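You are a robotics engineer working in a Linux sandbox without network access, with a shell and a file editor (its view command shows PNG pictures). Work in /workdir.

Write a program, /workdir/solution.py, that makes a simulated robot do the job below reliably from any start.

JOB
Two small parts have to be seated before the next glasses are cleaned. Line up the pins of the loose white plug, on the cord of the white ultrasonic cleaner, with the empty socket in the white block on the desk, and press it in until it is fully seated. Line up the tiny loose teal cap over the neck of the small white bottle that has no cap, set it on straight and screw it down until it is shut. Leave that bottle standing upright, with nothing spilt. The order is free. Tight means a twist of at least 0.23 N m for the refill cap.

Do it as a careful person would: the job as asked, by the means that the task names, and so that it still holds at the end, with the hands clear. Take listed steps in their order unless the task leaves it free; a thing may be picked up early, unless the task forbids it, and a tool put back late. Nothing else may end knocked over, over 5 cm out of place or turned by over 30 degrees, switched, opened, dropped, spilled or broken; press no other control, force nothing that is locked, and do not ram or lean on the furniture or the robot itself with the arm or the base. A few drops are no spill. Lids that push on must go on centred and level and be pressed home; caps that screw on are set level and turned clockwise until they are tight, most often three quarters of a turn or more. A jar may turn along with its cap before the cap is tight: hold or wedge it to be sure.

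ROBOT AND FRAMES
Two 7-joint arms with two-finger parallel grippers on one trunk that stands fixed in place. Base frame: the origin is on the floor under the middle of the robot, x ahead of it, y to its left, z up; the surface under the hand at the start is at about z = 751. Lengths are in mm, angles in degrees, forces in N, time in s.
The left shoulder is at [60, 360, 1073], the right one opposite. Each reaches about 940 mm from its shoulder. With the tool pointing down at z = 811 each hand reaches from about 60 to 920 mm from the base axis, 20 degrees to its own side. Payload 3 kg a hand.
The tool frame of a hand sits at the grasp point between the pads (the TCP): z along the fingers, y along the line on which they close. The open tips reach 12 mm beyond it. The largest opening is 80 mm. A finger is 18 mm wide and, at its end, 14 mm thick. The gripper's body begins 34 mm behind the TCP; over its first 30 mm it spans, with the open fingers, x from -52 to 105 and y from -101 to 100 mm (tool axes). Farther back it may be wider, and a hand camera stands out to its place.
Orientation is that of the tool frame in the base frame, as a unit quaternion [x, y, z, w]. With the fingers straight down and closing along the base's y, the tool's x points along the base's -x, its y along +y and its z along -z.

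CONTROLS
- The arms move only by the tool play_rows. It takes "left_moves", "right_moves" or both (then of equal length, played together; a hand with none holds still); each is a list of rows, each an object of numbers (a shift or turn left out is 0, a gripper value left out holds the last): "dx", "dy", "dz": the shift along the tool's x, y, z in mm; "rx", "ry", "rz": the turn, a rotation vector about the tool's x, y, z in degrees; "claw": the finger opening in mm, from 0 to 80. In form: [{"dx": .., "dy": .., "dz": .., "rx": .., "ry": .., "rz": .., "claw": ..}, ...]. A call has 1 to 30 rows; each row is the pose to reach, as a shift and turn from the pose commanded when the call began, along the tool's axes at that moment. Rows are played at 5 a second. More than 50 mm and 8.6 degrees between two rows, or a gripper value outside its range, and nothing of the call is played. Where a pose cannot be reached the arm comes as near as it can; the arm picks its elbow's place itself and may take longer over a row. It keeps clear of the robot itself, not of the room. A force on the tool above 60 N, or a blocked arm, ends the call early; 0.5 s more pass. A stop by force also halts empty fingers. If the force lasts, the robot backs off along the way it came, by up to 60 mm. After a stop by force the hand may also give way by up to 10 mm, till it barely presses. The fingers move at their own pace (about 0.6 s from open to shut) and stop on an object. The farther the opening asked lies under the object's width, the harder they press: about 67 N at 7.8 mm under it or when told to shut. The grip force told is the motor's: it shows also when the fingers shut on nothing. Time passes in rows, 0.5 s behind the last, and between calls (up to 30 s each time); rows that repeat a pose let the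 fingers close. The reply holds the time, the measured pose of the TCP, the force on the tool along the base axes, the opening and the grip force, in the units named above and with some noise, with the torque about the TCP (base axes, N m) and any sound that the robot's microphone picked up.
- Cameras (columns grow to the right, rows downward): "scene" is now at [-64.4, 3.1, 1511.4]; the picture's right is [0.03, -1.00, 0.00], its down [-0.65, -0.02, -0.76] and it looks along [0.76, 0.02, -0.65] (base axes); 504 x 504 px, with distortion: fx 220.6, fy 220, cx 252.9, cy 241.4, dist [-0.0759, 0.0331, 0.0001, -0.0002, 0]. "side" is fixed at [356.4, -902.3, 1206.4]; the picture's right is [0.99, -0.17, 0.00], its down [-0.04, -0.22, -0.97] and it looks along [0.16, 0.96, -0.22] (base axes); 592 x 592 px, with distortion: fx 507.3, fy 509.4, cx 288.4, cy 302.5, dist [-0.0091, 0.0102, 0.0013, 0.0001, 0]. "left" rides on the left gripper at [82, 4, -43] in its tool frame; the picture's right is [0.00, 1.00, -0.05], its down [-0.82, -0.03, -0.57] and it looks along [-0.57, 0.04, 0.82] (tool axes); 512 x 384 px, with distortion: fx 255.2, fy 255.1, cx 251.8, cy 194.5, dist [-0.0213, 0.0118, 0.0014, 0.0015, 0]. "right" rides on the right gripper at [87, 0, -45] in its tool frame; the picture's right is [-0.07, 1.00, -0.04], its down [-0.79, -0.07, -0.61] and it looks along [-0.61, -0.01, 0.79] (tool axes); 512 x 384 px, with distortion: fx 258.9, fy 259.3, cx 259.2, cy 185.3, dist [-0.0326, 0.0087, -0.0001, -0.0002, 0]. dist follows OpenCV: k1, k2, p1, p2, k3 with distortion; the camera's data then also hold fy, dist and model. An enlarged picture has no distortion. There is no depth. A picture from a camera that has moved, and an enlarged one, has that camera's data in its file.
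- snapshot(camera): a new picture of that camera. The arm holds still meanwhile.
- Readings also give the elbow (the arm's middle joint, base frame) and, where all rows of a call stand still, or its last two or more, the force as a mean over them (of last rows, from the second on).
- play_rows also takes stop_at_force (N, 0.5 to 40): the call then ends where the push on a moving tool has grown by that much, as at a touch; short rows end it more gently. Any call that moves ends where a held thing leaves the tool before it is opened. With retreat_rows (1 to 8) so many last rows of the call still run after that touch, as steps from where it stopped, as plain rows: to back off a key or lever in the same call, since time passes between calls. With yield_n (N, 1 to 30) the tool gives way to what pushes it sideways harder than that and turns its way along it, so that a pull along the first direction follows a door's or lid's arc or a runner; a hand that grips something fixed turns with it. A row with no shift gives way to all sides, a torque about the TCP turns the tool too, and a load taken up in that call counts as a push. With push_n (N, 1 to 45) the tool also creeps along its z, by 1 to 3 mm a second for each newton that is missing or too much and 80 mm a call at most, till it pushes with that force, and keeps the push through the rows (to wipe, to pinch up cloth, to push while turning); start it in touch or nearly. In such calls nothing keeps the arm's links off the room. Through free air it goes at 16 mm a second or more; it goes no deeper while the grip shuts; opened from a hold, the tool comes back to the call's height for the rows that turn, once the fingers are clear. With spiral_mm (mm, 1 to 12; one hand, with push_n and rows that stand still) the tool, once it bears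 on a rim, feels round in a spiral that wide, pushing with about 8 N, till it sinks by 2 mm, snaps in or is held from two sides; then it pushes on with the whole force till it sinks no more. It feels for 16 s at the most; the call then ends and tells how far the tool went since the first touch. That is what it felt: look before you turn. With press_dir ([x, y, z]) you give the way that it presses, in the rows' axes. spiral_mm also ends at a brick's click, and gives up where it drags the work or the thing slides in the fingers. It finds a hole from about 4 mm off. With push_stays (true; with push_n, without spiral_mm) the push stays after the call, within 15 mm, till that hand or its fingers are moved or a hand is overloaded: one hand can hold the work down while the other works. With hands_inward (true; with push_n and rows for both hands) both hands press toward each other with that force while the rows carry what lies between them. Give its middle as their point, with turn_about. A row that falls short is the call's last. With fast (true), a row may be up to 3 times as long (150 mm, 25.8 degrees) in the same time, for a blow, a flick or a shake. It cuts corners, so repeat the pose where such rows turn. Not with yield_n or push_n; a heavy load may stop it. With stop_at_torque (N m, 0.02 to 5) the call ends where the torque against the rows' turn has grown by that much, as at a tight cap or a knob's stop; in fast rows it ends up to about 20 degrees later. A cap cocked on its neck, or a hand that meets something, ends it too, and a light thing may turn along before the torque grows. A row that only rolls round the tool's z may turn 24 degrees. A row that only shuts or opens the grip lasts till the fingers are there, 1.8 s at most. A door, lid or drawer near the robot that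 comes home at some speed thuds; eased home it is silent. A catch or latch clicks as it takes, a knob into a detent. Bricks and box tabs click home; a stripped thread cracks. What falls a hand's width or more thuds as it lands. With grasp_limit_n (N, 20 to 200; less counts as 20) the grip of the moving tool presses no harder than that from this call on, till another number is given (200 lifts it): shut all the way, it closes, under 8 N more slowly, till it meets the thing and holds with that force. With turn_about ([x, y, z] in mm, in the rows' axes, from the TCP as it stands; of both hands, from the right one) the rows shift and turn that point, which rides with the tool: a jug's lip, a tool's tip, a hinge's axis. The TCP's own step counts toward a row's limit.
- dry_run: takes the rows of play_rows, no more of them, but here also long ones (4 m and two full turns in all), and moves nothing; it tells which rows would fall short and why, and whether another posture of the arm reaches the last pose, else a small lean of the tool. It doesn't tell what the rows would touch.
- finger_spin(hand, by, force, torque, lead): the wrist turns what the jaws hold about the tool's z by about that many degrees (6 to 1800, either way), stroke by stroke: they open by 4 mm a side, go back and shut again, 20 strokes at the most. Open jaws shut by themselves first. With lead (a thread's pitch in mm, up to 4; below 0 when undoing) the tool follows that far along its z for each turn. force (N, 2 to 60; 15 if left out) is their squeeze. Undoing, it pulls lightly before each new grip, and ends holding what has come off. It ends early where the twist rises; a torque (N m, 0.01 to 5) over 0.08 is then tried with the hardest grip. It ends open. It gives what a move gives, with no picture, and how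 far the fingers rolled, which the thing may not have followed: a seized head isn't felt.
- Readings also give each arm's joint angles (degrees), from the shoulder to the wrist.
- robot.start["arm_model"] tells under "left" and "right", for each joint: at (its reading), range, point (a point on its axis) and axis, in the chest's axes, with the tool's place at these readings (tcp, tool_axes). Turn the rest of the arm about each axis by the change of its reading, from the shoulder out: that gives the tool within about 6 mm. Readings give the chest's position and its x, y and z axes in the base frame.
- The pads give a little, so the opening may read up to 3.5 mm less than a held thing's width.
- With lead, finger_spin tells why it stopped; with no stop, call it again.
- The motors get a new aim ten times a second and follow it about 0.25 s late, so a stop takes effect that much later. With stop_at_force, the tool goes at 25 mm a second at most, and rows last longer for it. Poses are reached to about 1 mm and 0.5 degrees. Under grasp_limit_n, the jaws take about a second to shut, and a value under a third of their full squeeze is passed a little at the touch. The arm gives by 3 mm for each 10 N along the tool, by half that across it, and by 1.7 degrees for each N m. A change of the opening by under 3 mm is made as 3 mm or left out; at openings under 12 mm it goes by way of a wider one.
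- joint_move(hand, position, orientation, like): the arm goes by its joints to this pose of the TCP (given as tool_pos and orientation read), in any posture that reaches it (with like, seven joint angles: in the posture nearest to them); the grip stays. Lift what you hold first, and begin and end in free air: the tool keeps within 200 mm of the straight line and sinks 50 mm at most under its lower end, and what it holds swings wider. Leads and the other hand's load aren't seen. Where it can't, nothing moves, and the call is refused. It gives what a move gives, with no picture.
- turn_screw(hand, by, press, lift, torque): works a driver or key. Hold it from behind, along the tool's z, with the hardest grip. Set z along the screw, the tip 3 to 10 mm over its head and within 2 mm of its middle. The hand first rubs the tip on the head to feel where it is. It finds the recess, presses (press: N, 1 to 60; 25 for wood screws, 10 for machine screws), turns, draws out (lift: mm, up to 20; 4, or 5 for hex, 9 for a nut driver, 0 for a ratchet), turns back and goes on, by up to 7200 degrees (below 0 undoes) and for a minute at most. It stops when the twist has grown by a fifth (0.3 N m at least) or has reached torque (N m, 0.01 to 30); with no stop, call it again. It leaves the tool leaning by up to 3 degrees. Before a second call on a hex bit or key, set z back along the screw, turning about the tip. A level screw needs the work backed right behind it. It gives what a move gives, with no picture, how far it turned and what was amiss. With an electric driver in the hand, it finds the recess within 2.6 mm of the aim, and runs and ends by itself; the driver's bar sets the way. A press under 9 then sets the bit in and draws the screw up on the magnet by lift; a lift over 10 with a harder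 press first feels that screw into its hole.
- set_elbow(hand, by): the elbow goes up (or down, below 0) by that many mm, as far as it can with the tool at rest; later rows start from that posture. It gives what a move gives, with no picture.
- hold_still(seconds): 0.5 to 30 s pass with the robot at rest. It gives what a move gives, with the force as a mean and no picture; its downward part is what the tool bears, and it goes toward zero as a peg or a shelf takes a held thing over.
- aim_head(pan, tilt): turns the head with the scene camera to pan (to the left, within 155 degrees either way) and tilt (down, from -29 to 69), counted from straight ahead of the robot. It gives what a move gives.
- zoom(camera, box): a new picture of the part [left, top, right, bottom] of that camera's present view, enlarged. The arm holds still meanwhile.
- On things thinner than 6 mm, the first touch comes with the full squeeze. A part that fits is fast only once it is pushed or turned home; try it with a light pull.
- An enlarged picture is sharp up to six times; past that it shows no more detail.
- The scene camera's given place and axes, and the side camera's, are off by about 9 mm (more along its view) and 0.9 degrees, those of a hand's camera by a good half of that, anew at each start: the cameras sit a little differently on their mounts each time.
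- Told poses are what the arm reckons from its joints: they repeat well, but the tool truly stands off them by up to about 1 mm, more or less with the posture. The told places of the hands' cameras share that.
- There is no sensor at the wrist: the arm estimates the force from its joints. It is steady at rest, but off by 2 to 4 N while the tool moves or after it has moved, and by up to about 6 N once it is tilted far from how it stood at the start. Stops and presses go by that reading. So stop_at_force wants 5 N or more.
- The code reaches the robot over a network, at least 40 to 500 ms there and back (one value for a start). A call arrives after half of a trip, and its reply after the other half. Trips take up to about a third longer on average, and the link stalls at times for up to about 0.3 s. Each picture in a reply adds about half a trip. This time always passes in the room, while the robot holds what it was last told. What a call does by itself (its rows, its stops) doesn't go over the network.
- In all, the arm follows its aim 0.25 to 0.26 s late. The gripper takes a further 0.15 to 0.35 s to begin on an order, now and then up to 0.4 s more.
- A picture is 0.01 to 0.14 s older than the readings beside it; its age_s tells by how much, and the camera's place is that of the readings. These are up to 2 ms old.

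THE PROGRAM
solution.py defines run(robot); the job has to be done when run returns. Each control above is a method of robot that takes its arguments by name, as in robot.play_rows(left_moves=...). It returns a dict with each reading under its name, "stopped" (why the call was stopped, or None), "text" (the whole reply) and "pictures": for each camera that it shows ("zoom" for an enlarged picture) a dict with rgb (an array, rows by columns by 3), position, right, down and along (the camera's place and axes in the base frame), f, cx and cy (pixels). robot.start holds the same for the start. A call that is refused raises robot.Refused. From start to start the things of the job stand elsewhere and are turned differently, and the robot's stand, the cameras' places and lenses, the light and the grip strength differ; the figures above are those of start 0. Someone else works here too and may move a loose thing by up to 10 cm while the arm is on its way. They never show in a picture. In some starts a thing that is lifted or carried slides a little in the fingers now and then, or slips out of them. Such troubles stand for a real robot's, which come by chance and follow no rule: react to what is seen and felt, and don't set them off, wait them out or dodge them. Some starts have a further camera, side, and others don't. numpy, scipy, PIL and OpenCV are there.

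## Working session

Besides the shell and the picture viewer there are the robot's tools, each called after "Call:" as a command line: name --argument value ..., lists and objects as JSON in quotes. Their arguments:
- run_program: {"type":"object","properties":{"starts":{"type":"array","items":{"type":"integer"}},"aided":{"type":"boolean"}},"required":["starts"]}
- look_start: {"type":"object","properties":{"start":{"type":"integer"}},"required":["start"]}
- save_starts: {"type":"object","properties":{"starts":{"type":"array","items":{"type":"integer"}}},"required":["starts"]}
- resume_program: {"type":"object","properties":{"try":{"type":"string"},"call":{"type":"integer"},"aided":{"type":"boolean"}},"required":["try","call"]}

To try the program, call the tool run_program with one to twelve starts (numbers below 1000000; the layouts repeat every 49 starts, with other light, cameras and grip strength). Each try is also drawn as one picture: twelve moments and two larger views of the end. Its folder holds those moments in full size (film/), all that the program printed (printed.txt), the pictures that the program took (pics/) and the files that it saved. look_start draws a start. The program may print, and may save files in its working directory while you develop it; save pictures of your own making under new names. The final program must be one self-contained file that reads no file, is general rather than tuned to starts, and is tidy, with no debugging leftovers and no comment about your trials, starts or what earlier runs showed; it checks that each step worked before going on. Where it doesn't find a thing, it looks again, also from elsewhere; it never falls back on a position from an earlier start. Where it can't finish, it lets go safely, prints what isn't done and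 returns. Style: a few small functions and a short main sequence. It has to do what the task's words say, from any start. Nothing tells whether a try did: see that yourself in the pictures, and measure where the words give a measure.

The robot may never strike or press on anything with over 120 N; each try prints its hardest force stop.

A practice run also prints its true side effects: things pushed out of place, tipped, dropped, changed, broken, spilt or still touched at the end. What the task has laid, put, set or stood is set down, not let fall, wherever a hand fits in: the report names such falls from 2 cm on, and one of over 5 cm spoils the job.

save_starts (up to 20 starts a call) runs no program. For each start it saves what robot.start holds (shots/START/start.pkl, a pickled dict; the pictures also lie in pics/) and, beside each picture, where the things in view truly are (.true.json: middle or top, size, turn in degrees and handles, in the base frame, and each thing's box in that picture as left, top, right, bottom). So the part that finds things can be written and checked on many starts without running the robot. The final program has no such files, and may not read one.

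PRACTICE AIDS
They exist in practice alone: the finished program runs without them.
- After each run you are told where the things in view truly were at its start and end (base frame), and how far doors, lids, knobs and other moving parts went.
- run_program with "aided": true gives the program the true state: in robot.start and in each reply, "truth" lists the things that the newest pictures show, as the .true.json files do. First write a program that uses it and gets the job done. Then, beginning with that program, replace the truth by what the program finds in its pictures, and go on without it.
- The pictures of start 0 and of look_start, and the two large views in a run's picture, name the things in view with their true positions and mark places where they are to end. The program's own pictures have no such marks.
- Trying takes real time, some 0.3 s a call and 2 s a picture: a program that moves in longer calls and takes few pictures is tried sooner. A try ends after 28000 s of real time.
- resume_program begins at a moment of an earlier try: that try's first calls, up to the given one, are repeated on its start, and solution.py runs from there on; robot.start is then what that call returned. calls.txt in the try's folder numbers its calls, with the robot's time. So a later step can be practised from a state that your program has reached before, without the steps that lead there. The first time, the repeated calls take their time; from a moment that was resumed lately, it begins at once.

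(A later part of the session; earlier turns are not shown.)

```bash
cd /workdir && cat src/g_cap.py src/h_plug.py
```

```text
# ---------------------------------------------------------------- the cap

def hook(arm, held, mouth, heading, turn):
    """Catch the neck with one side of the cap's rim, level the cap and lower it; tells whether it sank on."""
    def at(out, depth, tilt):
        rim = pose(mouth, heading * UP) @ pose((10.3 + out, 0, -depth), (0, tilt, 0))
        return rim @ pose((-10.3, 0, 0), (turn - heading) * UP) @ inverse(held)

    arm.settle(at(2.8, -6, 18))
    path = ((2.8, -2, 18), (2.8, 2, 18), (2.8, 2, 18), (0, 2, 18), (-1.5, 2, 18), (-2.2, 2.3, 12), (-2.8, 2.6, 6),
            (-3.3, 3, 0), (-3.3, 3, 0))
    before = arm.read("wrist_force")[2]
    arm.play([inverse(arm.tool) @ at(*step) for step in path])
    if arm.read("wrist_force")[2] - before < 6:
        arm.move(at(-2, 13, 0), 2, stop_at_force=7)
    return (arm.tool @ held)[2, 3] < mouth[2] - 4


def seat_cap(arm, held, bottle, heading):
    """Set the held cap on the neck, each new try at a slightly different turn."""
    home = bottle
    for turn in (0, 10, -10, 5, -5, 15, 2, 12, -8, 7, -3, -13):
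        arm.carry([tool_pose(bottle + 150 * UP, heading)])
        bottle = confirm(arm, BOTTLE, bottle, 25)
        cap = arm.tool @ held
        cap = fit(CAP, cap, [arm.view(cap[:3, 3], 30)], (0.1, 0.3, 3, 0, 0.5, 0), (6, 4, 3, 2, 1.5, 1)).place
        held = inverse(arm.tool) @ cap
        towards_home = heading if (bottle - home) @ arm.tool[:3, 0] > -6 else heading + 180
        if hook(arm, held, bottle + 104 * UP, towards_home, turn):
            return
    raise Failed("the cap did not go on the neck")


def set_cap(plan, cap, bottle):
    """Pick the upright cap up and set it on the bottle."""
    _, arm, route, _ = begin([plan])
    heading = heading_of(route[0])
    arm.grip(50)
    arm.approach(tool_pose(confirm(arm, CAP, cap, 25) + 60 * UP, heading))
    try:
        grasp = tool_pose(confirm(arm, CAP, cap, 25) + 16 * UP, heading)
        arm.approach(grasp)
        arm.take(24.4)
        arm.carry([shifted(grasp, 125 * UP)])
        seat_cap(arm, pose(16 * UP, (180, 0, 0)), bottle, heading)
    except Failed:
        if 20 < arm.read("finger_gap") < 30:
            arm.put_down([shifted(arm.tool, 25 * UP), shifted(grasp, 125 * UP), grasp])
        raise
    finally:
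        arm.withdraw(50, 110)


def rearrange_cap(cell, cap, bottle):
    """Move the cap to an open spot and, unless it is upright, tip it about a quarter turn towards that."""
    middle, (x, y, z) = apply(cap, 7.6 * UP), cap[:3, 2]
    middle[2] = max(apply(cap, CAP[0])[:, 2].min(), cell.room.desk[2, 3]) + 17.5
    headings = range(0, 360, 20) if abs(z) > 0.7 else [np.degrees(np.arctan2(y, x))]
    moves = [(h + a, lean, lean) for h in headings for a in (0, 180) for lean in (0, 30, 45)]
    if z < 0.7:
        moves += [move for h in headings for low in (-28, -23, -18) for move in ((h, low, 48), (h + 180, 48, low))]
    places = [cell.room.at(-400, y, 17.5) for y in range(-80, 300, 40)]
    place = min((p for p in places if length(p - bottle) > 190), key=lambda p: length(p - middle))
    routes, merits = [], []
    for (heading, first, last), swing in itertools.product(moves, (0, 70, -70, 140, -140)):
        pick, put = tool_pose(middle, heading, first), tool_pose(place, heading + swing, last)
        routes.append([shifted(T, z * UP) for T, z in ((pick, 110), (pick, 0), (pick, 20), (put, 20), (put, 0))])
        merits.append(abs(last - first) / 10 - abs(swing) / 200)
    _, arm, route, _ = begin([arm.choose(routes, 50, merits, margin=12) for arm in cell.arms])
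    arm.grip(50)
    try:
        arm.approach(route[1])
        arm.take(24.4)
        arm.put_down(route[2:])
    finally:
        arm.grip(50)
        arm.move(shifted(arm.tool, 110 * UP), 20)


def put_cap_on(cell, bottle):
    """Bring the cap to where it can be taken from above, if need be, and set it on the bottle."""
    for _ in range(6):
        cap = find_cap(cell)
        foot = cap[:3, 3]
        stops = ((foot, 130, 0), (foot, 16, 0), (foot, 130, 0), (bottle, 150, 0), (bottle, 122, 18), (bottle, 122, -18))
        routes = [[tool_pose(p + z * UP, heading, lean) for p, z, lean in stops] for heading in range(0, 360, 20)]
        plan = cap[2, 2] > 0.9 and best_plan(arm.choose(routes, 50, margin=20, least=6) for arm in cell.arms)
        if plan:
            return set_cap(plan, foot, bottle)
        rearrange_cap(cell, cap, bottle)
    raise Failed("the cap could not be turned upright")


def plan_screwing(cell, bottle):
    """Plans for one hand to hold the bottle from the side and the other to turn the cap from across it."""
    holds = []
    for arm, heading in itertools.product(cell.arms, range(0, 360, 15)):
        grips = [tool_pose(bottle + z * UP, heading, lean) @ pose((0, 0, -3)) for lean, z in ((84, 62), (78, 57), (70, 50))]
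        plan = arm.choose([[g @ pose((50, 0, -80)), g @ pose((10, 0, -55)), g] for g in grips], 70, margin=15, skip=["bottle"])
        holds += [plan] if plan else []
    options = list(itertools.product((50, 62), (245, 225, 205, 185, 165), (60, 30)))
    pairs = []
    for hold in sorted(holds, key=lambda plan: -plan.worth):
        routes = []
        for lean, across, stroke in options:
            turn = [tool_pose(bottle + 108 * UP, heading_of(hold.route[0]) + across - a, lean) for a in (0, stroke)]
            routes.append([turn[0] @ pose((0, 0, -60)), *turn])
        beside = hold.postures[-1]
        turn = hold.arm.other.choose(routes, 40, [o[2] / 50 for o in options], 20, skip=["bottle"], beside=beside)
        pairs += [(hold, turn)] if turn else []
        if len(pairs) == 8:
            break
    if not pairs:
        raise Failed("there is no room for both hands at the bottle")
    return max(pairs, key=lambda pair: pair[0].worth + pair[1].worth)


def stroke(arm, turns, squeeze, enough):
    """Turn the cap by each of the turns till the twist is enough, and let go. Gives the twist that it bore."""
    def twist():
        return -arm.other.read("ft_torque")[2]

    arm.grip(0, squeeze)
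    down, start = -arm.tool[2, :3], twist()
    for turn in turns:
        steps = [pose(turn=down * a) for a in np.linspace(0, turn, int(turn / 7) + 2)[1:]]
        arm.play(steps, **(dict(push_n=6, press_dir=down.tolist()) if turn > 5 else {}))
        if twist() - start > enough:
            break
    loaded = twist()
    arm.grip(40)
    return min(loaded - start, loaded - twist())


def screw_cap(cell, seen):
    """Hold the bottle and turn the cap down till it has borne the twist twice."""
    hold, turn = plan_screwing(cell, seen)
    holder, arm = hold.arm, turn.arm
    sweep = length(turn_of(inverse(turn.route[1]) @ turn.route[2]))
    with contextlib.ExitStack() as afterwards:
        holder.grip(70)
        holder.travel(hold.postures[0])
        holder.move(shifted(hold.route[1], confirm(holder, BOTTLE, seen, 25) - seen), 15)
        afterwards.callback(holder.move, hold.route[0], 15)
        bottle = confirm(holder, BOTTLE, seen, 25)
        holder.approach(shifted(hold.route[2], bottle - seen))
        afterwards.callback(holder.withdraw, 70, 50)
        holder.take(43, 45)
        arm.grip(40)
        arm.travel(turn.postures[0])
        afterwards.callback(arm.park)
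        grasp = shifted(turn.route[1], confirm(arm, CAP, bottle + 96 * UP, 9) - seen - 95 * UP)
        arm.approach(grasp)
        afterwards.callback(arm.withdraw, 40, 60)
        for _ in range(int(900 / sweep)):
            if stroke(arm, [sweep], 22, 1) > 0.1:
                arm.settle(grasp)
                if all(stroke(arm, [1] * 10, 45, 0.45) > 0.3 for _ in range(2)):
                    return
            grasp = shifted(grasp, -sweep / 180 * UP)
            arm.settle(grasp)
    raise Failed("the cap did not become tight")


def shut_bottle(cell):
    bottle, capped = find_bottle(cell)
    if not capped:
        put_cap_on(cell, bottle)
        bottle, capped = find_bottle(cell)
    if not capped:
        raise Failed("the cap is not on the bottle")
    screw_cap(cell, bottle)


# ---------------------------------------------------------------- the plug

def seat_of(room, out=0.0):
    """The plug's pose in the socket, cord down, or that far out of it."""
    return room.desk @ pose((-11.5 - out, 0, 80), (0, 0, -90)) @ pose(turn=(90, 0, 0))


def swung(T, turn):
    """The pose turned about its own origin, by a rotation vector in the base's axes."""
    return pose(T[:3, 3], turn) @ pose(turn=turn_of(T))


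def hindrance(room, grasp, cord):
    """How badly the hand gets into the cord, or its fingertips into other things, on the way to a grasp."""
    x, y, z = apply(inverse(grasp), cord).T
    fingers = (abs(x) < 13) & (abs(y) < PLUG_CLAW / 2 + 22) & (z < 14)
    body = (z < -28) & (((abs(x) < 30) & (abs(y) < 105)) | ((x > -55) & (x < 115) & (abs(y) < 28)))
    tips = apply(grasp, [(0, side * (PLUG_CLAW / 2 + 7), 3) for side in (1, -1)])
    return 2 * np.tanh(fingers.sum() / 40) + np.tanh(body.sum() / 100) + max(0, 6 - np.min(room.clearance(tips[None], 12, ())))


def side_grasps(plug, slants):
    """Ways to take the plug by its sides: tool pose, the plug's pose in the hand once it is squared, and merit."""
    for skew, level in itertools.product((0, 15, -15, 28, -28, 36, -36), (1, 0)):
        across = unit(apply(pose(turn=skew * UP), plug[:3, 0] * (1, 1, level)))
        angle = np.degrees(np.arccos(min(1, across @ plug[:3, 0])))
        if angle < 39 and (level or abs(plug[2, 0]) > 0.1):
            squared = swung(plug, angle * unit(np.cross(plug[:3, 0], across)))
            for slant, way_round in itertools.product(slants, (1, -1)):
                grip = tool_pose((0, 0, 0), 90 * way_round, -slant * way_round) @ pose(-7 * UP)
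                yield squared @ grip, inverse(grip), -(angle / 28) ** 2


def end_grasps(plug):
    """The same for taking it by its ends, beside the cord, as is needed to roll it over."""
    for slant, way_round in itertools.product(range(0, 360, 10), (0, 180)):
        grip = tool_pose(2 * UP, way_round, slant) @ pose(-19.5 * UP)
        yield plug @ grip, inverse(grip), -1 - abs(grip[2, 2]) ** 8


def plan_plugging(cell, plug, cord):
    """A plan that takes the plug from the desk to the socket in one grasp, or None."""
    routes, merits = [], []
    for grasp, held, merit in side_grasps(plug, range(10, 70, 8)):
        ready, home = (seat_of(cell.room, out) @ inverse(held) for out in (50, 8))
        merit -= hindrance(cell.room, grasp, cord) + ((np.degrees(np.arccos(-held[2, 2])) - 40) / 30) ** 2
        turn = turn_of(ready @ inverse(grasp))
        for turn, spot in itertools.product((turn, turn - 360 * unit(turn)), ((-190, 90, 90), (-250, 70, 120))):
            if length(turn) < 235 and merit > -4:
                turning = [shifted(swung(grasp, turn * share), cell.room.at(*spot) - grasp[:3, 3]) for share in (0, 0.5, 1)]
                routes.append([grasp @ pose(-75 * UP), grasp, shifted(grasp, 20 * UP), *turning, ready, home])
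                merits.append(merit - abs(turn[2] + 50) / 300)
    return best_plan(arm.choose(routes, PLUG_CLAW, merits, margin=20, least=5) for arm in cell.arms if routes)


def plan_shifting(cell, plug, cord):
    """A plan that lays the plug on an open part of the desk, its pins as nearly down as can be, or None."""
    room, routes, merits = cell.room, [], []
    grasps = [*side_grasps(plug, range(0, 360, 10)), *end_grasps(plug)]
    picks = [[grasp @ pose(-75 * UP), grasp, shifted(grasp, 20 * UP)] for grasp, _, _ in grasps]
    gaps = cell.right.hand_gaps(picks, PLUG_CLAW)
    for pick, (grasp, held, merit) in itertools.compress(zip(picks, grasps), gaps > 3):
        merit -= hindrance(room, grasp, cord)
        for tip in (0, 25, -25, 50, -50, 70, -70):
            tipped = pose(turn=turn_of(grasp)) @ pose(turn=(0, tip, 0))
            height = 1 - apply(tipped @ held, np.concatenate(PLUG))[:, 2].min()
            askew = np.degrees(np.arccos((tipped @ held)[2, :3] @ (0, 0.4, 0.9)))
            for swing, y in itertools.product((0, -50, 50, -100), (0, 50, 100)) if height > 17 and merit > -4 else ():
                put = pose(room.at(-210, y, height), swing * UP) @ tipped
                if length(apply(put @ held, (0, -70, 0)) - room.at(*CORD_OUTLET)) < 320:
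                    out = shifted(grasp, room.at(-210, 100, 70) - grasp[:3, 3])
                    routes.append([*pick, out, shifted(put, 25 * UP), put, put @ pose(-75 * UP)])
                    merits.append(merit - askew / 20 - abs(swing + 25) / 200 - abs(tip) / 200 - y / 200)
    return best_plan(arm.choose(routes, PLUG_CLAW, merits, margin=20, least=3) for arm in cell.arms if routes)
```

```bash
cd /workdir && for f in dev/mk.sh dev/aid.py dev/t2.py dev/t1.py dev/sum.py dev/off.py dev/ds.py; do echo "#### $f"; cat $f; done
```

```text
#### dev/mk.sh
#!/bin/bash
# mk.sh test-file [src parts...]
cd /workdir; t=$1; cat src/[a-y]_*.py dev/aid.py $t > solution.py
#### dev/aid.py
import pickle, time, traceback
np.set_printoptions(precision=2,suppress=True,linewidth=220)
LOG=open('log.txt','w'); CALLS=open('long.txt','w'); DATA={}; CELL=[]; DEPTH=[0]
def log(*a):
    print(*a,file=LOG,flush=True); print(*a,file=CALLS,flush=True)
def tr(cell=None): return {k:v[-1] for k,v in DATA.get('truth',{}).items()}
def brief(x):
    if isinstance(x,Fit): return 'Fit(%.2f %s)'%(x.share,brief(x.place))
    if isinstance(x,Plan): return 'Plan(%.2f %s %s %s)'%(x.worth,x.arm.side,x.postures[0].round(),brief(x.route[-1]))
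    if isinstance(x,np.ndarray) and x.shape==(4,4): return '%s z%s h%.0f'%(x[:3,3].round(1),x[:3,2].round(2),heading_of(x))
    if isinstance(x,np.ndarray) and x.size>12: return 'arr%s'%(x.shape,)
    if isinstance(x,tuple): return ' | '.join(map(brief,x))
    if isinstance(x,float): return '%.2f'%x
    return str(x)
def show(arm,tag,names=()):
    o=arm.cell.state;T=tr();h=arm.side
    log(tag,o['time'],o[h+'_tool_pos'],'F',o[h+'_wrist_force'],'gap',o[h+'_finger_gap'],*[(T[n]['centre'],T[n]['yaw'],T[n]['tilt']) for n in names if n in T])
def pack(v): return dict(rgb=cv2.imencode('.png',v.raw)[1],position=v.pose[:3,3],right=v.pose[:3,0],down=v.pose[:3,1],along=v.pose[:3,2],f=v.focal,cx=v.middle[0],cy=v.middle[1])
def dump(): pickle.dump(DATA,open('data.pkl','wb'))
class Spy:
    def __init__(s,r): s.r=r; s.start=r.start; s.Refused=r.Refused; s.note(r.start); s.n=0
    def note(s,o):
        for t in o.get('truth',[]):
            if t['name']=='refill cap' and t['centre'][1]>380 and t['centre'][2]>800: continue
            DATA.setdefault('truth',{}).setdefault(t['name'],[]).append(t)
        return o
    def __getattr__(s,n):
        def call(**k):
            s.n+=1
            try: o=s.note(getattr(s.r,n)(**k))
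            except s.Refused as e:
                log('REFUSED',s.n,n,e,np.round(k.get('like',0)),np.round(k.get('position',0)),'from',CELL and 'hand' in k and CELL[0].state[k['hand']+'_joint angles']); raise
            h=k.get('hand') or ('left' if 'left_moves' in k else 'right' if 'right_moves' in k else None)
            if h:
                extra=[l[:200] for l in o['text'].split('\n') if not l.startswith(('left_','right_','chest','head','time','right joints','left joints','stops so far'))]
                line=('   #%d'%s.n,n[:5],h[0],o['time'],o[h+'_tool_pos'],'F',o[h+'_wrist_force'],'Tz',o['left_ft_torque'][2],o['right_ft_torque'][2],'gap',o[h+'_finger_gap'],o[h+'_grasp_force'],np.round(o[h+'_joint angles']),{a:b for a,b in k.items() if a in('push_n','stop_at_force','spiral_mm')} or '',extra or '')
                (log if (extra and n=='play_rows' and 'stop_at_force' not in k) or (o['stopped'] and n!='play_rows') else lambda *a:print(*a,file=CALLS,flush=True))(*line)
            else: print('   #%d'%s.n,n,k.get('camera',''),file=CALLS)
            return o
        return call
_vi=View.__init__
def _v(s,p,*a): _vi(s,p,*a); s.raw=np.asarray(p['rgb'],np.uint8)
View.__init__=_v
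_ci=Cell.__init__
def _c(s,r): _ci(s,Spy(r)); CELL[:]=[s]
Cell.__init__=_c
def trace(name,note=None,owner=None):
    f=getattr(owner,name) if owner else globals().get(name)
    if f is None: return
    def g(*a,**k):
        t=time.process_time()
        try: r=f(*a,**k)
        except Failed as e: log('#%d'%CELL[0].robot.n,name,'FAILED',e); raise
        log('#%d'%CELL[0].robot.n,name,brief(r) if r is not None else '',(note(r,*a,**k) or '') if note else '','(%.0fs)'%(time.process_time()-t) if time.process_time()-t>5 else ''); return r
    setattr(owner,name,g) if owner else globals().__setitem__(name,g)
def store(tag,**k): DATA.setdefault(tag,[]).append(k)
def _sv(r,cell):
    DATA['desk']=cell.room.desk; DATA['corr']=cell.corrections
    return 'socket %s yaw %.1f '%(cell.room.at(11,0,80).round(1),turn_of(cell.room.desk)[2]-90)+' '.join(str(np.r_[c[:3,3],turn_of(c)].round(1)) for c in cell.corrections.values())+' n=%d'%((len(calibrate.r.fun)-18)/4)
trace('survey',_sv)
trace('measure',lambda r,c,s,f,**k:('cap' if s is CAP else 'bottle')+' '+getattr(c,'side','scene'))
trace('fit_plug',lambda r,v,m,z:store('fit_plug',views=[pack(x) for x in v],middle=m,z=z,r=tuple(r)) or len(v))
trace('trace_cord',lambda r,room,v,p:store('cord',views=[pack(x) for x in v],plug=p,r=r,boxes=dict(room.boxes)))
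trace('hook',lambda r,arm,held,mouth,h,t:'held %s turn %d depth %.1f'%(brief(held),t,(arm.tool@held)[2,3]-mouth[2]))
trace('stroke',lambda r,arm,*a:'%s gap %s F %s'%(arm.tool[:3,3].round(1),a[1],arm.other.read('wrist_force')))
for n in ('set_cap','plan_screwing','screw_cap'): trace(n)
def attempt(f,*a):
    try: f(*a); return True
    except Failed as e: log('failed',e)
    except Exception: log(traceback.format_exc())
    finally: dump()
#### dev/t2.py
_fh=find_holes
def find_holes(v,h):
    r=_fh(v,h); store('holes',view=pack(v),r=r); return r
def collect(cell):
    room=cell.room; arm=cell.right
    for a in cell.arms: a.park()
    middle=room.at(-165,130,28)
    store('coarse',view=pack(cell.view(middle,255)))
    for side in (250,130):
        if arm.aim(middle,side,60,420): store('coarse',view=pack(arm.view(middle,255)))
    place=np.array(tr()['ultrasonic cleaner plug']['centre'])+(0,0,8)+RNG.normal(size=3)*(5,5,0)
    near,wide=[],[]
    for side, slope in ((250, 45), (190, 75), (185, 40), (125, 50)):
        if arm.aim(place, side, slope, 250):
            near.append(arm.view(place, 60)); wide.append(arm.view(place + 25 * UP, 140))
    share,plug=fit_plug(near,place,room.desk[2,3]); trace_cord(room,wide,plug)
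    t=tr()['ultrasonic cleaner plug']; log('PLUG err',(apply(plug,(0,0,-9.5))-t['centre']).round(1),t['tilt'],np.degrees(np.arccos(plug[2,2])).round())
    arm.park()
def run(robot):
    cell=Cell(robot)
    if not attempt(survey,cell): return
    for step in (set_cap,screw_cap):
        for k in range(3):
            if attempt(step,cell): break
        else: break
    attempt(collect,cell)
    T=tr(); log('CAP',np.subtract(T['refill cap']['centre'],T['refill bottle']['centre']))
    cell.turn_head(120,0)
#### dev/t1.py
def run(robot):
    cell=Cell(robot)
    if not attempt(survey,cell): return
    for step in (set_cap,screw_cap):
        for k in range(3):
            if attempt(step,cell): break
        else: break
    attempt(find_plug,cell); attempt(cell.right.park)
#### dev/sum.py
import sys,re,glob
for d in sorted(sum([glob.glob('/workdir/runs/%s*'%a) for a in sys.argv[1:]],[])):
    out=[]
    for l in open(d+'/log.txt'):
        w=l.split()
        if len(w)<2: continue
        if w[1]=='stroke' and 'FAILED' not in l: out.append(('!' if 'gap 45' in l else '')+w[2].replace('0.','.'))
        elif w[1]=='measure' and 'FAILED' not in l: out.append(w[-2][0]+w[-1][0]+w[2][4:].replace('0.','.').replace('1.00','1'))
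        elif w[1]=='hook' and 'FAILED' not in l: out.append('H'+w[-1])
        elif w[1]=='fit_plug': out.append('P'+w[2][4:])
        elif w[1]=='survey' and 'FAILED' not in l: out.append(w[-1])
        elif w[1] in('plan_screwing','set_cap','screw_cap','trace_cord'): pass
        else: out.append('<'+l.strip()[:170]+'>')
    print(d.split('/')[-1],' '.join(out))
#### dev/off.py
import sys,glob,pickle,os,time
sys.path.insert(0,'/workdir/dev')
from truth import things
exec(''.join(open(f).read() for f in sorted(glob.glob('/workdir/src/[a-y]_*.py'))))
np.set_printoptions(precision=2,suppress=True,linewidth=220)
class Fake:
    def __init__(s,k): s.start=pickle.load(open(f'/workdir/shots/{k}/start.pkl','rb'))
def fake(k):
    cell=Cell(Fake(k)); T=things(k); S=T['socket']
    cell.room.desk=pose(S['centre'],(0,0,S['yaw']+90))@pose((-11,0,-80))
    for a in (cell.left,cell.right):
        Q,ok=a.kin.solve(a.read('joint angles')[None],a.rest[None]); setq(a,Q[0])
    return cell,T
def setq(a,q):
    T=a.kin.chain(np.array(q,float)[None])[0,6]@a.kin.tool; s=a.cell.state
    s[a.side+'_joint angles']=q; s[a.side+'_tool_pos']=T[:3,3]; s[a.side+'_orientation']=Rotation.from_matrix(T[:3,:3]).as_quat()
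def why(a,q,claw,n=3):
    c,r=a.kin.spheres(q[None],claw); L=apply(inverse(a.cell.room.desk),c[0]); o=[]
    g=L[:,2]-r; g[:2]+=25; o.append((g.min().round(),'floor',int(g.argmin())))
    for name,(lo,hi) in a.cell.room.boxes.items():
        g=length(L-np.clip(L,lo,hi))-r; o.append((g.min().round(),name,int(g.argmin())))
    return ' '.join('%s#%d:%d'%(b,c,a) for a,b,c in sorted(o)[:n])
RAISED=(0,13,17,20,22,27,28,32,33,37,43,44,47)
def guess_plug(k,T):
    t=T['ultrasonic cleaner plug']; tilt=t['tilt']*(-1 if k in RAISED else 1)
    return pose(t['centre'],t['yaw']*UP)@pose(turn=(tilt,0,0))@pose(9.5*UP)
#### dev/ds.py
exec(open('/workdir/dev/off.py').read())
from mont import mont
def load(run): return pickle.load(open(f'/workdir/runs/{run}/data.pkl','rb'))
def bgr(v): return np.ascontiguousarray(np.clip(v.rgb if isinstance(v,View) else v['rgb'],0,255).astype(np.uint8)[...,::-1])
def calib(D):
    v=View(D['scene_socket'][0]); px=find_holes(v,831); P=v.on_level(px,831); sights=[('scene',v,px)]
    for cam,tag in (('left','left_socket'),('right','socket')):
        for p in D[tag]:
            v=View(p); sights.append((cam,v,find_holes(v,831)))
    return calibrate(sights,pose(P.mean(0)-[0,0,80]))
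def draw(v,shape,place,half=None):
    im=bgr(v); im=np.clip(im*(200/np.percentile(im,98)),0,255).astype(np.uint8)
    for p in outline(shape,place,v)[1]: cv2.circle(im,tuple((p*8).round().astype(int)),6,(0,0,255),-1,cv2.LINE_AA,3)
    if half:
        c=v.project(place[:3,3]); r=int(half*v.scale(place[:3,3])); im=cv2.resize(cv2.getRectSubPix(im,(2*r,2*r),tuple(c.round())),(300,300),interpolation=cv2.INTER_CUBIC)
    return im
def unpack(p): return View(dict(p,rgb=cv2.imdecode(p['rgb'],1)))
def runs(*pats): return [os.path.basename(d) for p in pats for d in sorted(glob.glob('/workdir/runs/%s*'%p))]
def sheet(ims,cols,out='/tmp/m.png'):
    h=max(i.shape[0] for i in ims); w=max(i.shape[1] for i in ims); rows=-(-len(ims)//cols); M=np.zeros((rows*h,cols*w,3),np.uint8)
    for k,i in enumerate(ims):
        if i.ndim==2: i=np.dstack([np.clip(i,0,255).astype(np.uint8)]*3)
        M[k//cols*h:k//cols*h+i.shape[0],k%cols*w:k%cols*w+i.shape[1]]=i
    cv2.imwrite(out,M)
def label(im,t): cv2.putText(im,t,(3,14),0,0.45,(0,255,255),1,cv2.LINE_AA); return im
```

```bash
cd /workdir && cat dev/t_plug.py dev/t_help.py; ls runs | tail -70; ls start0/pics
```

```text
def run(robot):
    cell=Cell(robot); T=tr(cell); desk=cell.room.desk=true_desk(cell); a=cell.right
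    cell.room.place('bottle',T['refill bottle']['centre'],22,107)
    N=['ultrasonic cleaner plug']; p=T[N[0]]
    for arm in (cell.left,cell.right): arm.move(arm.rest)
    cell.do('aim_head',pan=0,tilt=45)
    P=pose(p['centre'],(0,0,p['yaw']))@pose(turn=(p['tilt'],0,0))@pose((0,0,-2.5))   # origin: middle of the pin face
    seat=desk@pose((0,0,80))@np.array([[0,0,-1,0],[-1,0,0,0],[0,1,0,0],[0,0,0,1.]])
    routes=[];merit=[]
    for phi in (25,32,40,47,55):
        G=tool_pose((0,2,16),90,-phi)
        g=P@G; up=shifted(g,(0,0,90))
        pre=seat@pose((0,0,120))@G
        routes.append([g@pose((0,0,-130)),g,up,pre,seat@pose((0,0,40))@G,seat@pose((0,0,-2))@G]); merit.append(-abs(phi-40)/50)
    t=time.time(); ch=a.choose(routes,55,merit); log('plan',time.time()-t,ch and ch[1:]); 
    r=ch[0]
    a.grip(55)
    t=time.time();a.travel(ch[1]); show(a,'travel',N); log(time.time()-t, r[0][:3,3])
    cell.do('snapshot',camera='right'); zoomat(a,P[:3,3],50)
    a.move(r[1],20); show(a,'down',N); zoomat(a,P[:3,3],50)
    a.grip(0); show(a,'grip',N); zoomat(a,P[:3,3],50)
    a.move(r[2],20); show(a,'up',N)
    a.move(r[3]); show(a,'pre',N); cell.do('snapshot',camera='right'); zoomat(a,a.tool[:3,3],50)
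    a.move(r[4]); show(a,'pre2',N); cell.do('snapshot',camera='right'); cell.do('snapshot',camera='side')
    fw=desk[:3,0]
    a.move(shifted(r[4],fw*16)); show(a,'near',N); zoomat(a,seat[:3,3],40)
    a.move(shifted(r[4],fw*45),2,stop_at_force=6); show(a,'touch',N); zoomat(a,seat[:3,3],40)
    d=(a.tool[:3,:3].T@fw).tolist()
    a.play([np.eye(4)]*10,push_n=45,press_dir=d,spiral_mm=5); show(a,'spiral',N); zoomat(a,seat[:3,3],40)
    a.play([np.eye(4)]*10,push_n=45,press_dir=d); show(a,'push',N); zoomat(a,seat[:3,3],40)
    cell.do('hold_still',seconds=1); show(a,'hold',N)
    a.grip(55); show(a,'open',N); zoomat(a,seat[:3,3],40)
    a.move(a.tool@pose((0,0,-80))); show(a,'back',N); zoomat(a,seat[:3,3],50); log(T['socket'])
def run(robot):
    cell=Cell(robot); T=tr(cell); desk=cell.room.desk=true_desk(cell); a=cell.right
    cell.room.place('bottle',T['refill bottle']['centre'],22,107)
    N=['ultrasonic cleaner plug']
    for arm in (cell.left,cell.right): arm.move(arm.rest)
    cell.do('aim_head',pan=0,tilt=45)
    sc=View(cell.do('snapshot',camera='scene')['pictures']['scene'])
    d=apply(inverse(sc.pose),apply(desk,(-130,150,0))); u=sc.middle+sc.focal*d[:2]/d[2]; r=210*sc.focal/d[2]
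    def shot(): cell.do('zoom',camera='scene',box=[int(v) for v in (*(u-r),*(u+r))])
    shot()
    for rnd,stage in enumerate([(-230,100),(-220,20)]):
        p=tr(cell)[N[0]]
        P=pose(p['centre'],(0,0,p['yaw']))@pose(turn=(min(29,p['tilt']),0,0))@pose((0,0,-2.5))
        c=apply(P,(0,0,12)); cl=apply(inverse(desk),c)
        nat=np.degrees(np.arctan2(stage[1]-292,stage[0]+165)-np.arctan2(cl[1]-292,cl[0]+165))
        if rnd: nat=(80-(p['yaw']-T['socket']['yaw']-180)+180)%360-180
        R=[];M=[];D=[]
        for mis in (0,15,-15,30,-30,45,-45):
          for h in (90,-90):
            for lean in (0,20,35,45,55):
              for roll in (0,10):
                g=tool_pose(c+[0,0,2],p['yaw']+h+mis,lean)@pose(turn=(0,0,roll))@pose((0,0,-6))
                for f in (0.4,1):
                  e=pose(apply(desk,(*stage,cl[2])),(0,0,nat*f))@shifted(g,-c)
                  R.append([g@pose((0,0,-90)),g,shifted(g,(0,0,5)),shifted(e,(0,0,20)),e,e@pose((0,0,-90))]); M.append(-(mis/45)**2+f*.5); D.append((mis,lean,roll,nat*f))
        t=time.time()
        chs=[(ch[2],arm,ch) for arm in (cell.right,cell.left) if (ch:=arm.choose(R,56,M))]
        if not chs: log('none'); return
        _,a,ch=max(chs,key=lambda x:x[0]); r=ch[0]; rr=r; r=210*sc.focal/d[2]
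        log('plan',time.time()-t,a.side,ch[1:],D[np.argmin([abs(np.array(x)-rr).sum() for x in R])])
        a.grip(56); a.travel(ch[1]); show(a,'travel',N)
        a.move(rr[1],20); show(a,'down',N); log(a.clearance(a.read('joint angles')[None],56)); cell.do('snapshot',camera=a.side)
        a.grip(0,40); show(a,'grip',N)
        for g in rr[2:5]: a.move(g,20); show(a,'mv',N)
        a.grip(60); show(a,'open',N)
        a.move(rr[5],20); show(a,'up',N); a.park(); shot(); show(a,'park',N)
002_start1
005_start0
006_start0
006_start1
006_start10
006_start2
006_start33
006_start36
007_start0
008_start0
009_start17
010_start17
011_start17
012_start38
013_start38
014_start23
014_start28
014_start33
014_start45
015_start17
016_start17
017_start38
017_start5
018_start38
019_start0
019_start20
019_start28
019_start38
020_start0
021_start0
022_start0
023_start0
023_start38
024_start0
024_start38
025_start0
025_start38
026_start0
027_start13
027_start32
028_start13
028_start32
029_start106
029_start107
029_start121
029_start131
029_start132
029_start133
029_start134
029_start138
029_start140
029_start143
029_start144
029_start99
000_left.json
000_left.png
000_right.json
000_right.png
000_scene.json
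000_scene.png
000_side.json
000_side.png
```

View /workdir/start0/pics/000_scene.png

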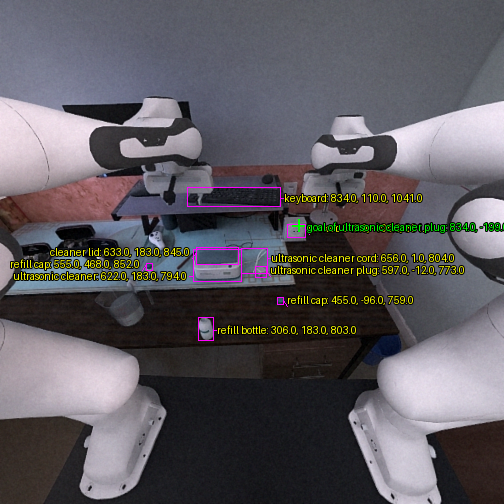

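```bash
cd /workdir && cat dev/mont.py; ls runs/007_start0 runs/007_start0/pics runs/008_start0/pics runs/009_start17/pics; cat runs/008_start0/log.txt | head -40; cat runs/007_start0/log.txt | head -30
```

```text
import sys,cv2,numpy as np
def mont(files,out,cols=3,scale=1.0,crop=None,labels=None):
    ims=[]
    for i,f in enumerate(files):
        im=cv2.imread(f) if isinstance(f,str) else f
        if im is None: continue
        if crop: im=im[crop[1]:crop[3],crop[0]:crop[2]]
        if scale!=1: im=cv2.resize(im,None,fx=scale,fy=scale,interpolation=cv2.INTER_CUBIC if scale>1 else cv2.INTER_AREA)
        im=im.copy()
        lab=labels[i] if labels else (f[-30:] if isinstance(f,str) else '')
        cv2.putText(im,str(lab),(3,12),0,0.4,(0,255,255),1)
        ims.append(im)
    h=max(i.shape[0] for i in ims);w=max(i.shape[1] for i in ims)
    rows=(len(ims)+cols-1)//cols
    M=np.zeros((rows*h,cols*w,3),np.uint8)
    for k,i in enumerate(ims):
        M[k//cols*h:k//cols*h+i.shape[0],k%cols*w:k%cols*w+i.shape[1]]=i
    cv2.imwrite(out,M)
if __name__=='__main__':
    mont(sys.argv[4:],sys.argv[1],int(sys.argv[2]),float(sys.argv[3]))
runs/007_start0:
calls.txt
film
film.png
pics
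printed.txt
solution.py

runs/007_start0/pics:
000_left.json
000_left.png
000_right.json
000_right.png
000_scene.json
000_scene.png
000_side.json
000_side.png
010_right.json
010_right.png
013_right.json
013_right.png
030_right.json
030_right.png
047_right.json
047_right.png
064_right.json
064_right.png
080_right.json
080_right.png
083_right.json
083_right.png

runs/008_start0/pics:
000_left.json
000_left.png
000_right.json
000_right.png
000_scene.json
000_scene.png
000_side.json
000_side.png
003_side.json
003_side.png
006_side.json
006_side.png
017_right.json
017_right.png
018_side.json
018_side.png
021_side.json
021_side.png
025_right.json
025_right.png
028_right.json
028_right.png
030_right.json
030_right.png

runs/009_start17/pics:
000_left.json
000_left.png
000_right.json
000_right.png
000_scene.json
000_scene.png
000_side.json
000_side.png
019_right.json
019_right.png
020_zoom.json
020_zoom.pngcat: runs/008_start0/log.txt: No such file or directory
cat: runs/007_start0/log.txt: No such file or directory
```

```bash
cd /workdir && grep -l "spiral_mm=5" runs/*/solution.py; for d in $(grep -l "spiral_mm=5" runs/*/solution.py); do dd=$(dirname $d); echo $dd; ls $dd/pics/*.png | xargs -n1 basename | tr '\n' ' '; echo; done
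```

```text
runs/012_start38/solution.py
runs/013_start38/solution.py
runs/012_start38
000_left.png 000_right.png 000_scene.png 000_side.png 010_right.png 011_zoom.png 014_zoom.png 016_zoom.png 020_right.png 021_zoom.png 023_right.png 024_side.png 026_zoom.png 029_zoom.png 031_zoom.png 034_zoom.png 037_zoom.png 040_zoom.png 
runs/013_start38
000_left.png 000_right.png 000_scene.png 000_side.png 011_right.png 012_zoom.png 015_zoom.png 017_zoom.png 021_right.png 022_zoom.png 024_right.png 025_side.png 027_zoom.png 030_zoom.png 032_zoom.png 034_zoom.png 038_zoom.png 040_zoom.png 
```

```bash
cd /workdir && cat runs/013_start38/printed.txt | head -40; cat runs/013_start38/log.txt | head -40; python dev/mont.py /tmp/m.png 3 0.9 runs/013_start38/pics/0{11_right,15_zoom,22_zoom,24_right,27_zoom,30_zoom,34_zoom,38_zoom,40_zoom}.png
```

```text
plan 0.14874529838562012 (array([102.7 ,  63.86, -75.51, 106.74,  60.08,  60.15,  36.54]), np.float64(0.5121677704167333))
travel 15.3 [563.7, 30.5, 904.3] F [1.0, -0.5, -0.7] T [0.19, -0.01, 0.04] gap 54.9 0.0 q [102.  61. -73. 107.  57.  58.  38.] ([583.0, 19.0, 764.0], 60.0, 28) 
5.973214149475098 [563.55  30.23 904.02]
down 18.4 [587.0, 15.9, 776.8] F [-0.7, 0.5, 0.4] T [0.03, -0.01, 0.13] gap 54.9 0.1 q [ 92.  70. -61. 102.  66.  48.  34.] ([583.0, 19.0, 764.0], 60.0, 28) 
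grip 20.4 [586.9, 16.1, 777.0] F [-0.7, 0.5, 0.4] T [0.02, -0.02, 0.11] gap 36.0 31.5 q [ 92.  70. -61. 102.  66.  48.  34.] ([582.0, 19.0, 764.0], 60.0, 28) 
up 22.6 [586.7, 17.2, 866.9] F [0.4, -0.2, -2.4] T [0.14, -0.04, -0.02] gap 36.0 32.5 q [ 96.  63. -69. 105.  59.  55.  36.] ([582.0, 20.0, 854.0], 60.0, 29) 
pre 27.5 [636.5, -127.6, 823.9] F [0.9, 0.8, -0.8] T [0.07, 0.06, 0.0] gap 36.0 31.9 q [ 86.  64. -55. 109. 148.   5. 100.] ([651.0, -129.0, 823.0], -93.0, 90) 
pre2 29.3 [716.2, -132.2, 825.3] F [-1.5, -0.7, 0.4] T [0.09, -0.1, 0.21] gap 36.0 32.4 q [ 70.  65. -47.  94. 138.   0. 102.] ([730.0, -133.0, 824.0], -93.0, 91) 
near 31.0 [732.3, -132.2, 825.4] F [-0.4, -0.3, -1.9] T [0.03, -0.27, 0.1] gap 36.0 31.7 q [ 64.  63. -43.  88. 140.  -3.  95.] ([746.0, -133.0, 824.0], -93.0, 90) 
touch 33.9 [744.8, -132.5, 824.4] F [3.0, 0.3, -0.8] T [0.04, -0.1, -0.07] gap 36.0 32.0 q [ 60.  63. -40.  85. 137.  -5.  95.] ([759.0, -134.0, 823.0], -93.0, 90) ["stopped in row 10 (right hand): the force on the tool changed by as much as was asked; the commanded pose now lies on the row's line, as far along as the tool got"]
spiral 36.9 [750.2, -132.4, 824.5] F [-12.8, -3.9, 1.1] T [0.03, -0.26, -0.08] gap 36.0 31.9 q [ 57.  63. -37.  83. 135.  -6.  96.] ([764.0, -134.0, 823.0], -93.0, 90) ['the right tool went since the first touch: [4.8, 0.0, -0.1]', 'the right forearm leant on something, up to 85 N', 'hardest press of base, trunk or arm so far: 80 N', 'stops so far: 1', 'stopped in row 10 (right hand): the arm was blocked (forearm on something outside); the commanded pose is now the measured one']
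push 38.2 [750.3, -132.5, 824.4] F [-6.7, -2.7, 4.3] T [0.05, -0.39, -0.04] gap 36.0 32.3 q [ 58.  63. -38.  83. 136.  -6.  96.] ([764.0, -134.0, 823.0], -93.0, 90) ['the right forearm leant on something, up to 53 N', 'hardest press of base, trunk or arm so far: 80 N', 'stops so far: 2', 'stopped in row 2 (right hand): the arm was blocked (forearm on something outside); the commanded pose is now the measured one']
hold 40.1 [750.3, -132.5, 824.4] F [-4.4, -1.9, 2.3] T [0.05, -0.32, -0.06] gap 36.0 31.9 q [ 58.  63. -38.  83. 136.  -6.  96.] ([764.0, -134.0, 823.0], -93.0, 90) ['the right forearm leant on something, up to 5 N', 'hardest press of base, trunk or arm so far: 80 N', 'stops so far: 2']
open 41.8 [750.3, -132.4, 824.4] F [-0.7, -0.8, 0.1] T [0.05, -0.26, -0.05] gap 54.9 0.0 q [ 58.  63. -38.  83. 136.  -6.  95.] ([764.0, -134.0, 823.0], -93.0, 90) ['the right forearm leant on something, up to 16 N', 'hardest press of base, trunk or arm so far: 80 N', 'stops so far: 2']
back 43.6 [690.7, -128.6, 875.3] F [0.8, -0.5, -0.6] T [0.06, -0.13, -0.02] gap 54.9 0.0 q [ 71.  54. -46. 100. 140.  -4.  93.] ([764.0, -134.0, 823.0], -93.0, 90) ['hardest press of base, trunk or arm so far: 80 N', 'stops so far: 2']
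{'name': 'socket', 'centre': [783.0, -135.0, 823.0], 'size': [84.0, 84.0, 22.0], 'yaw': -93.0, 'tilt': 90, 'foot_top_z': [781.0, 865.0]}
```

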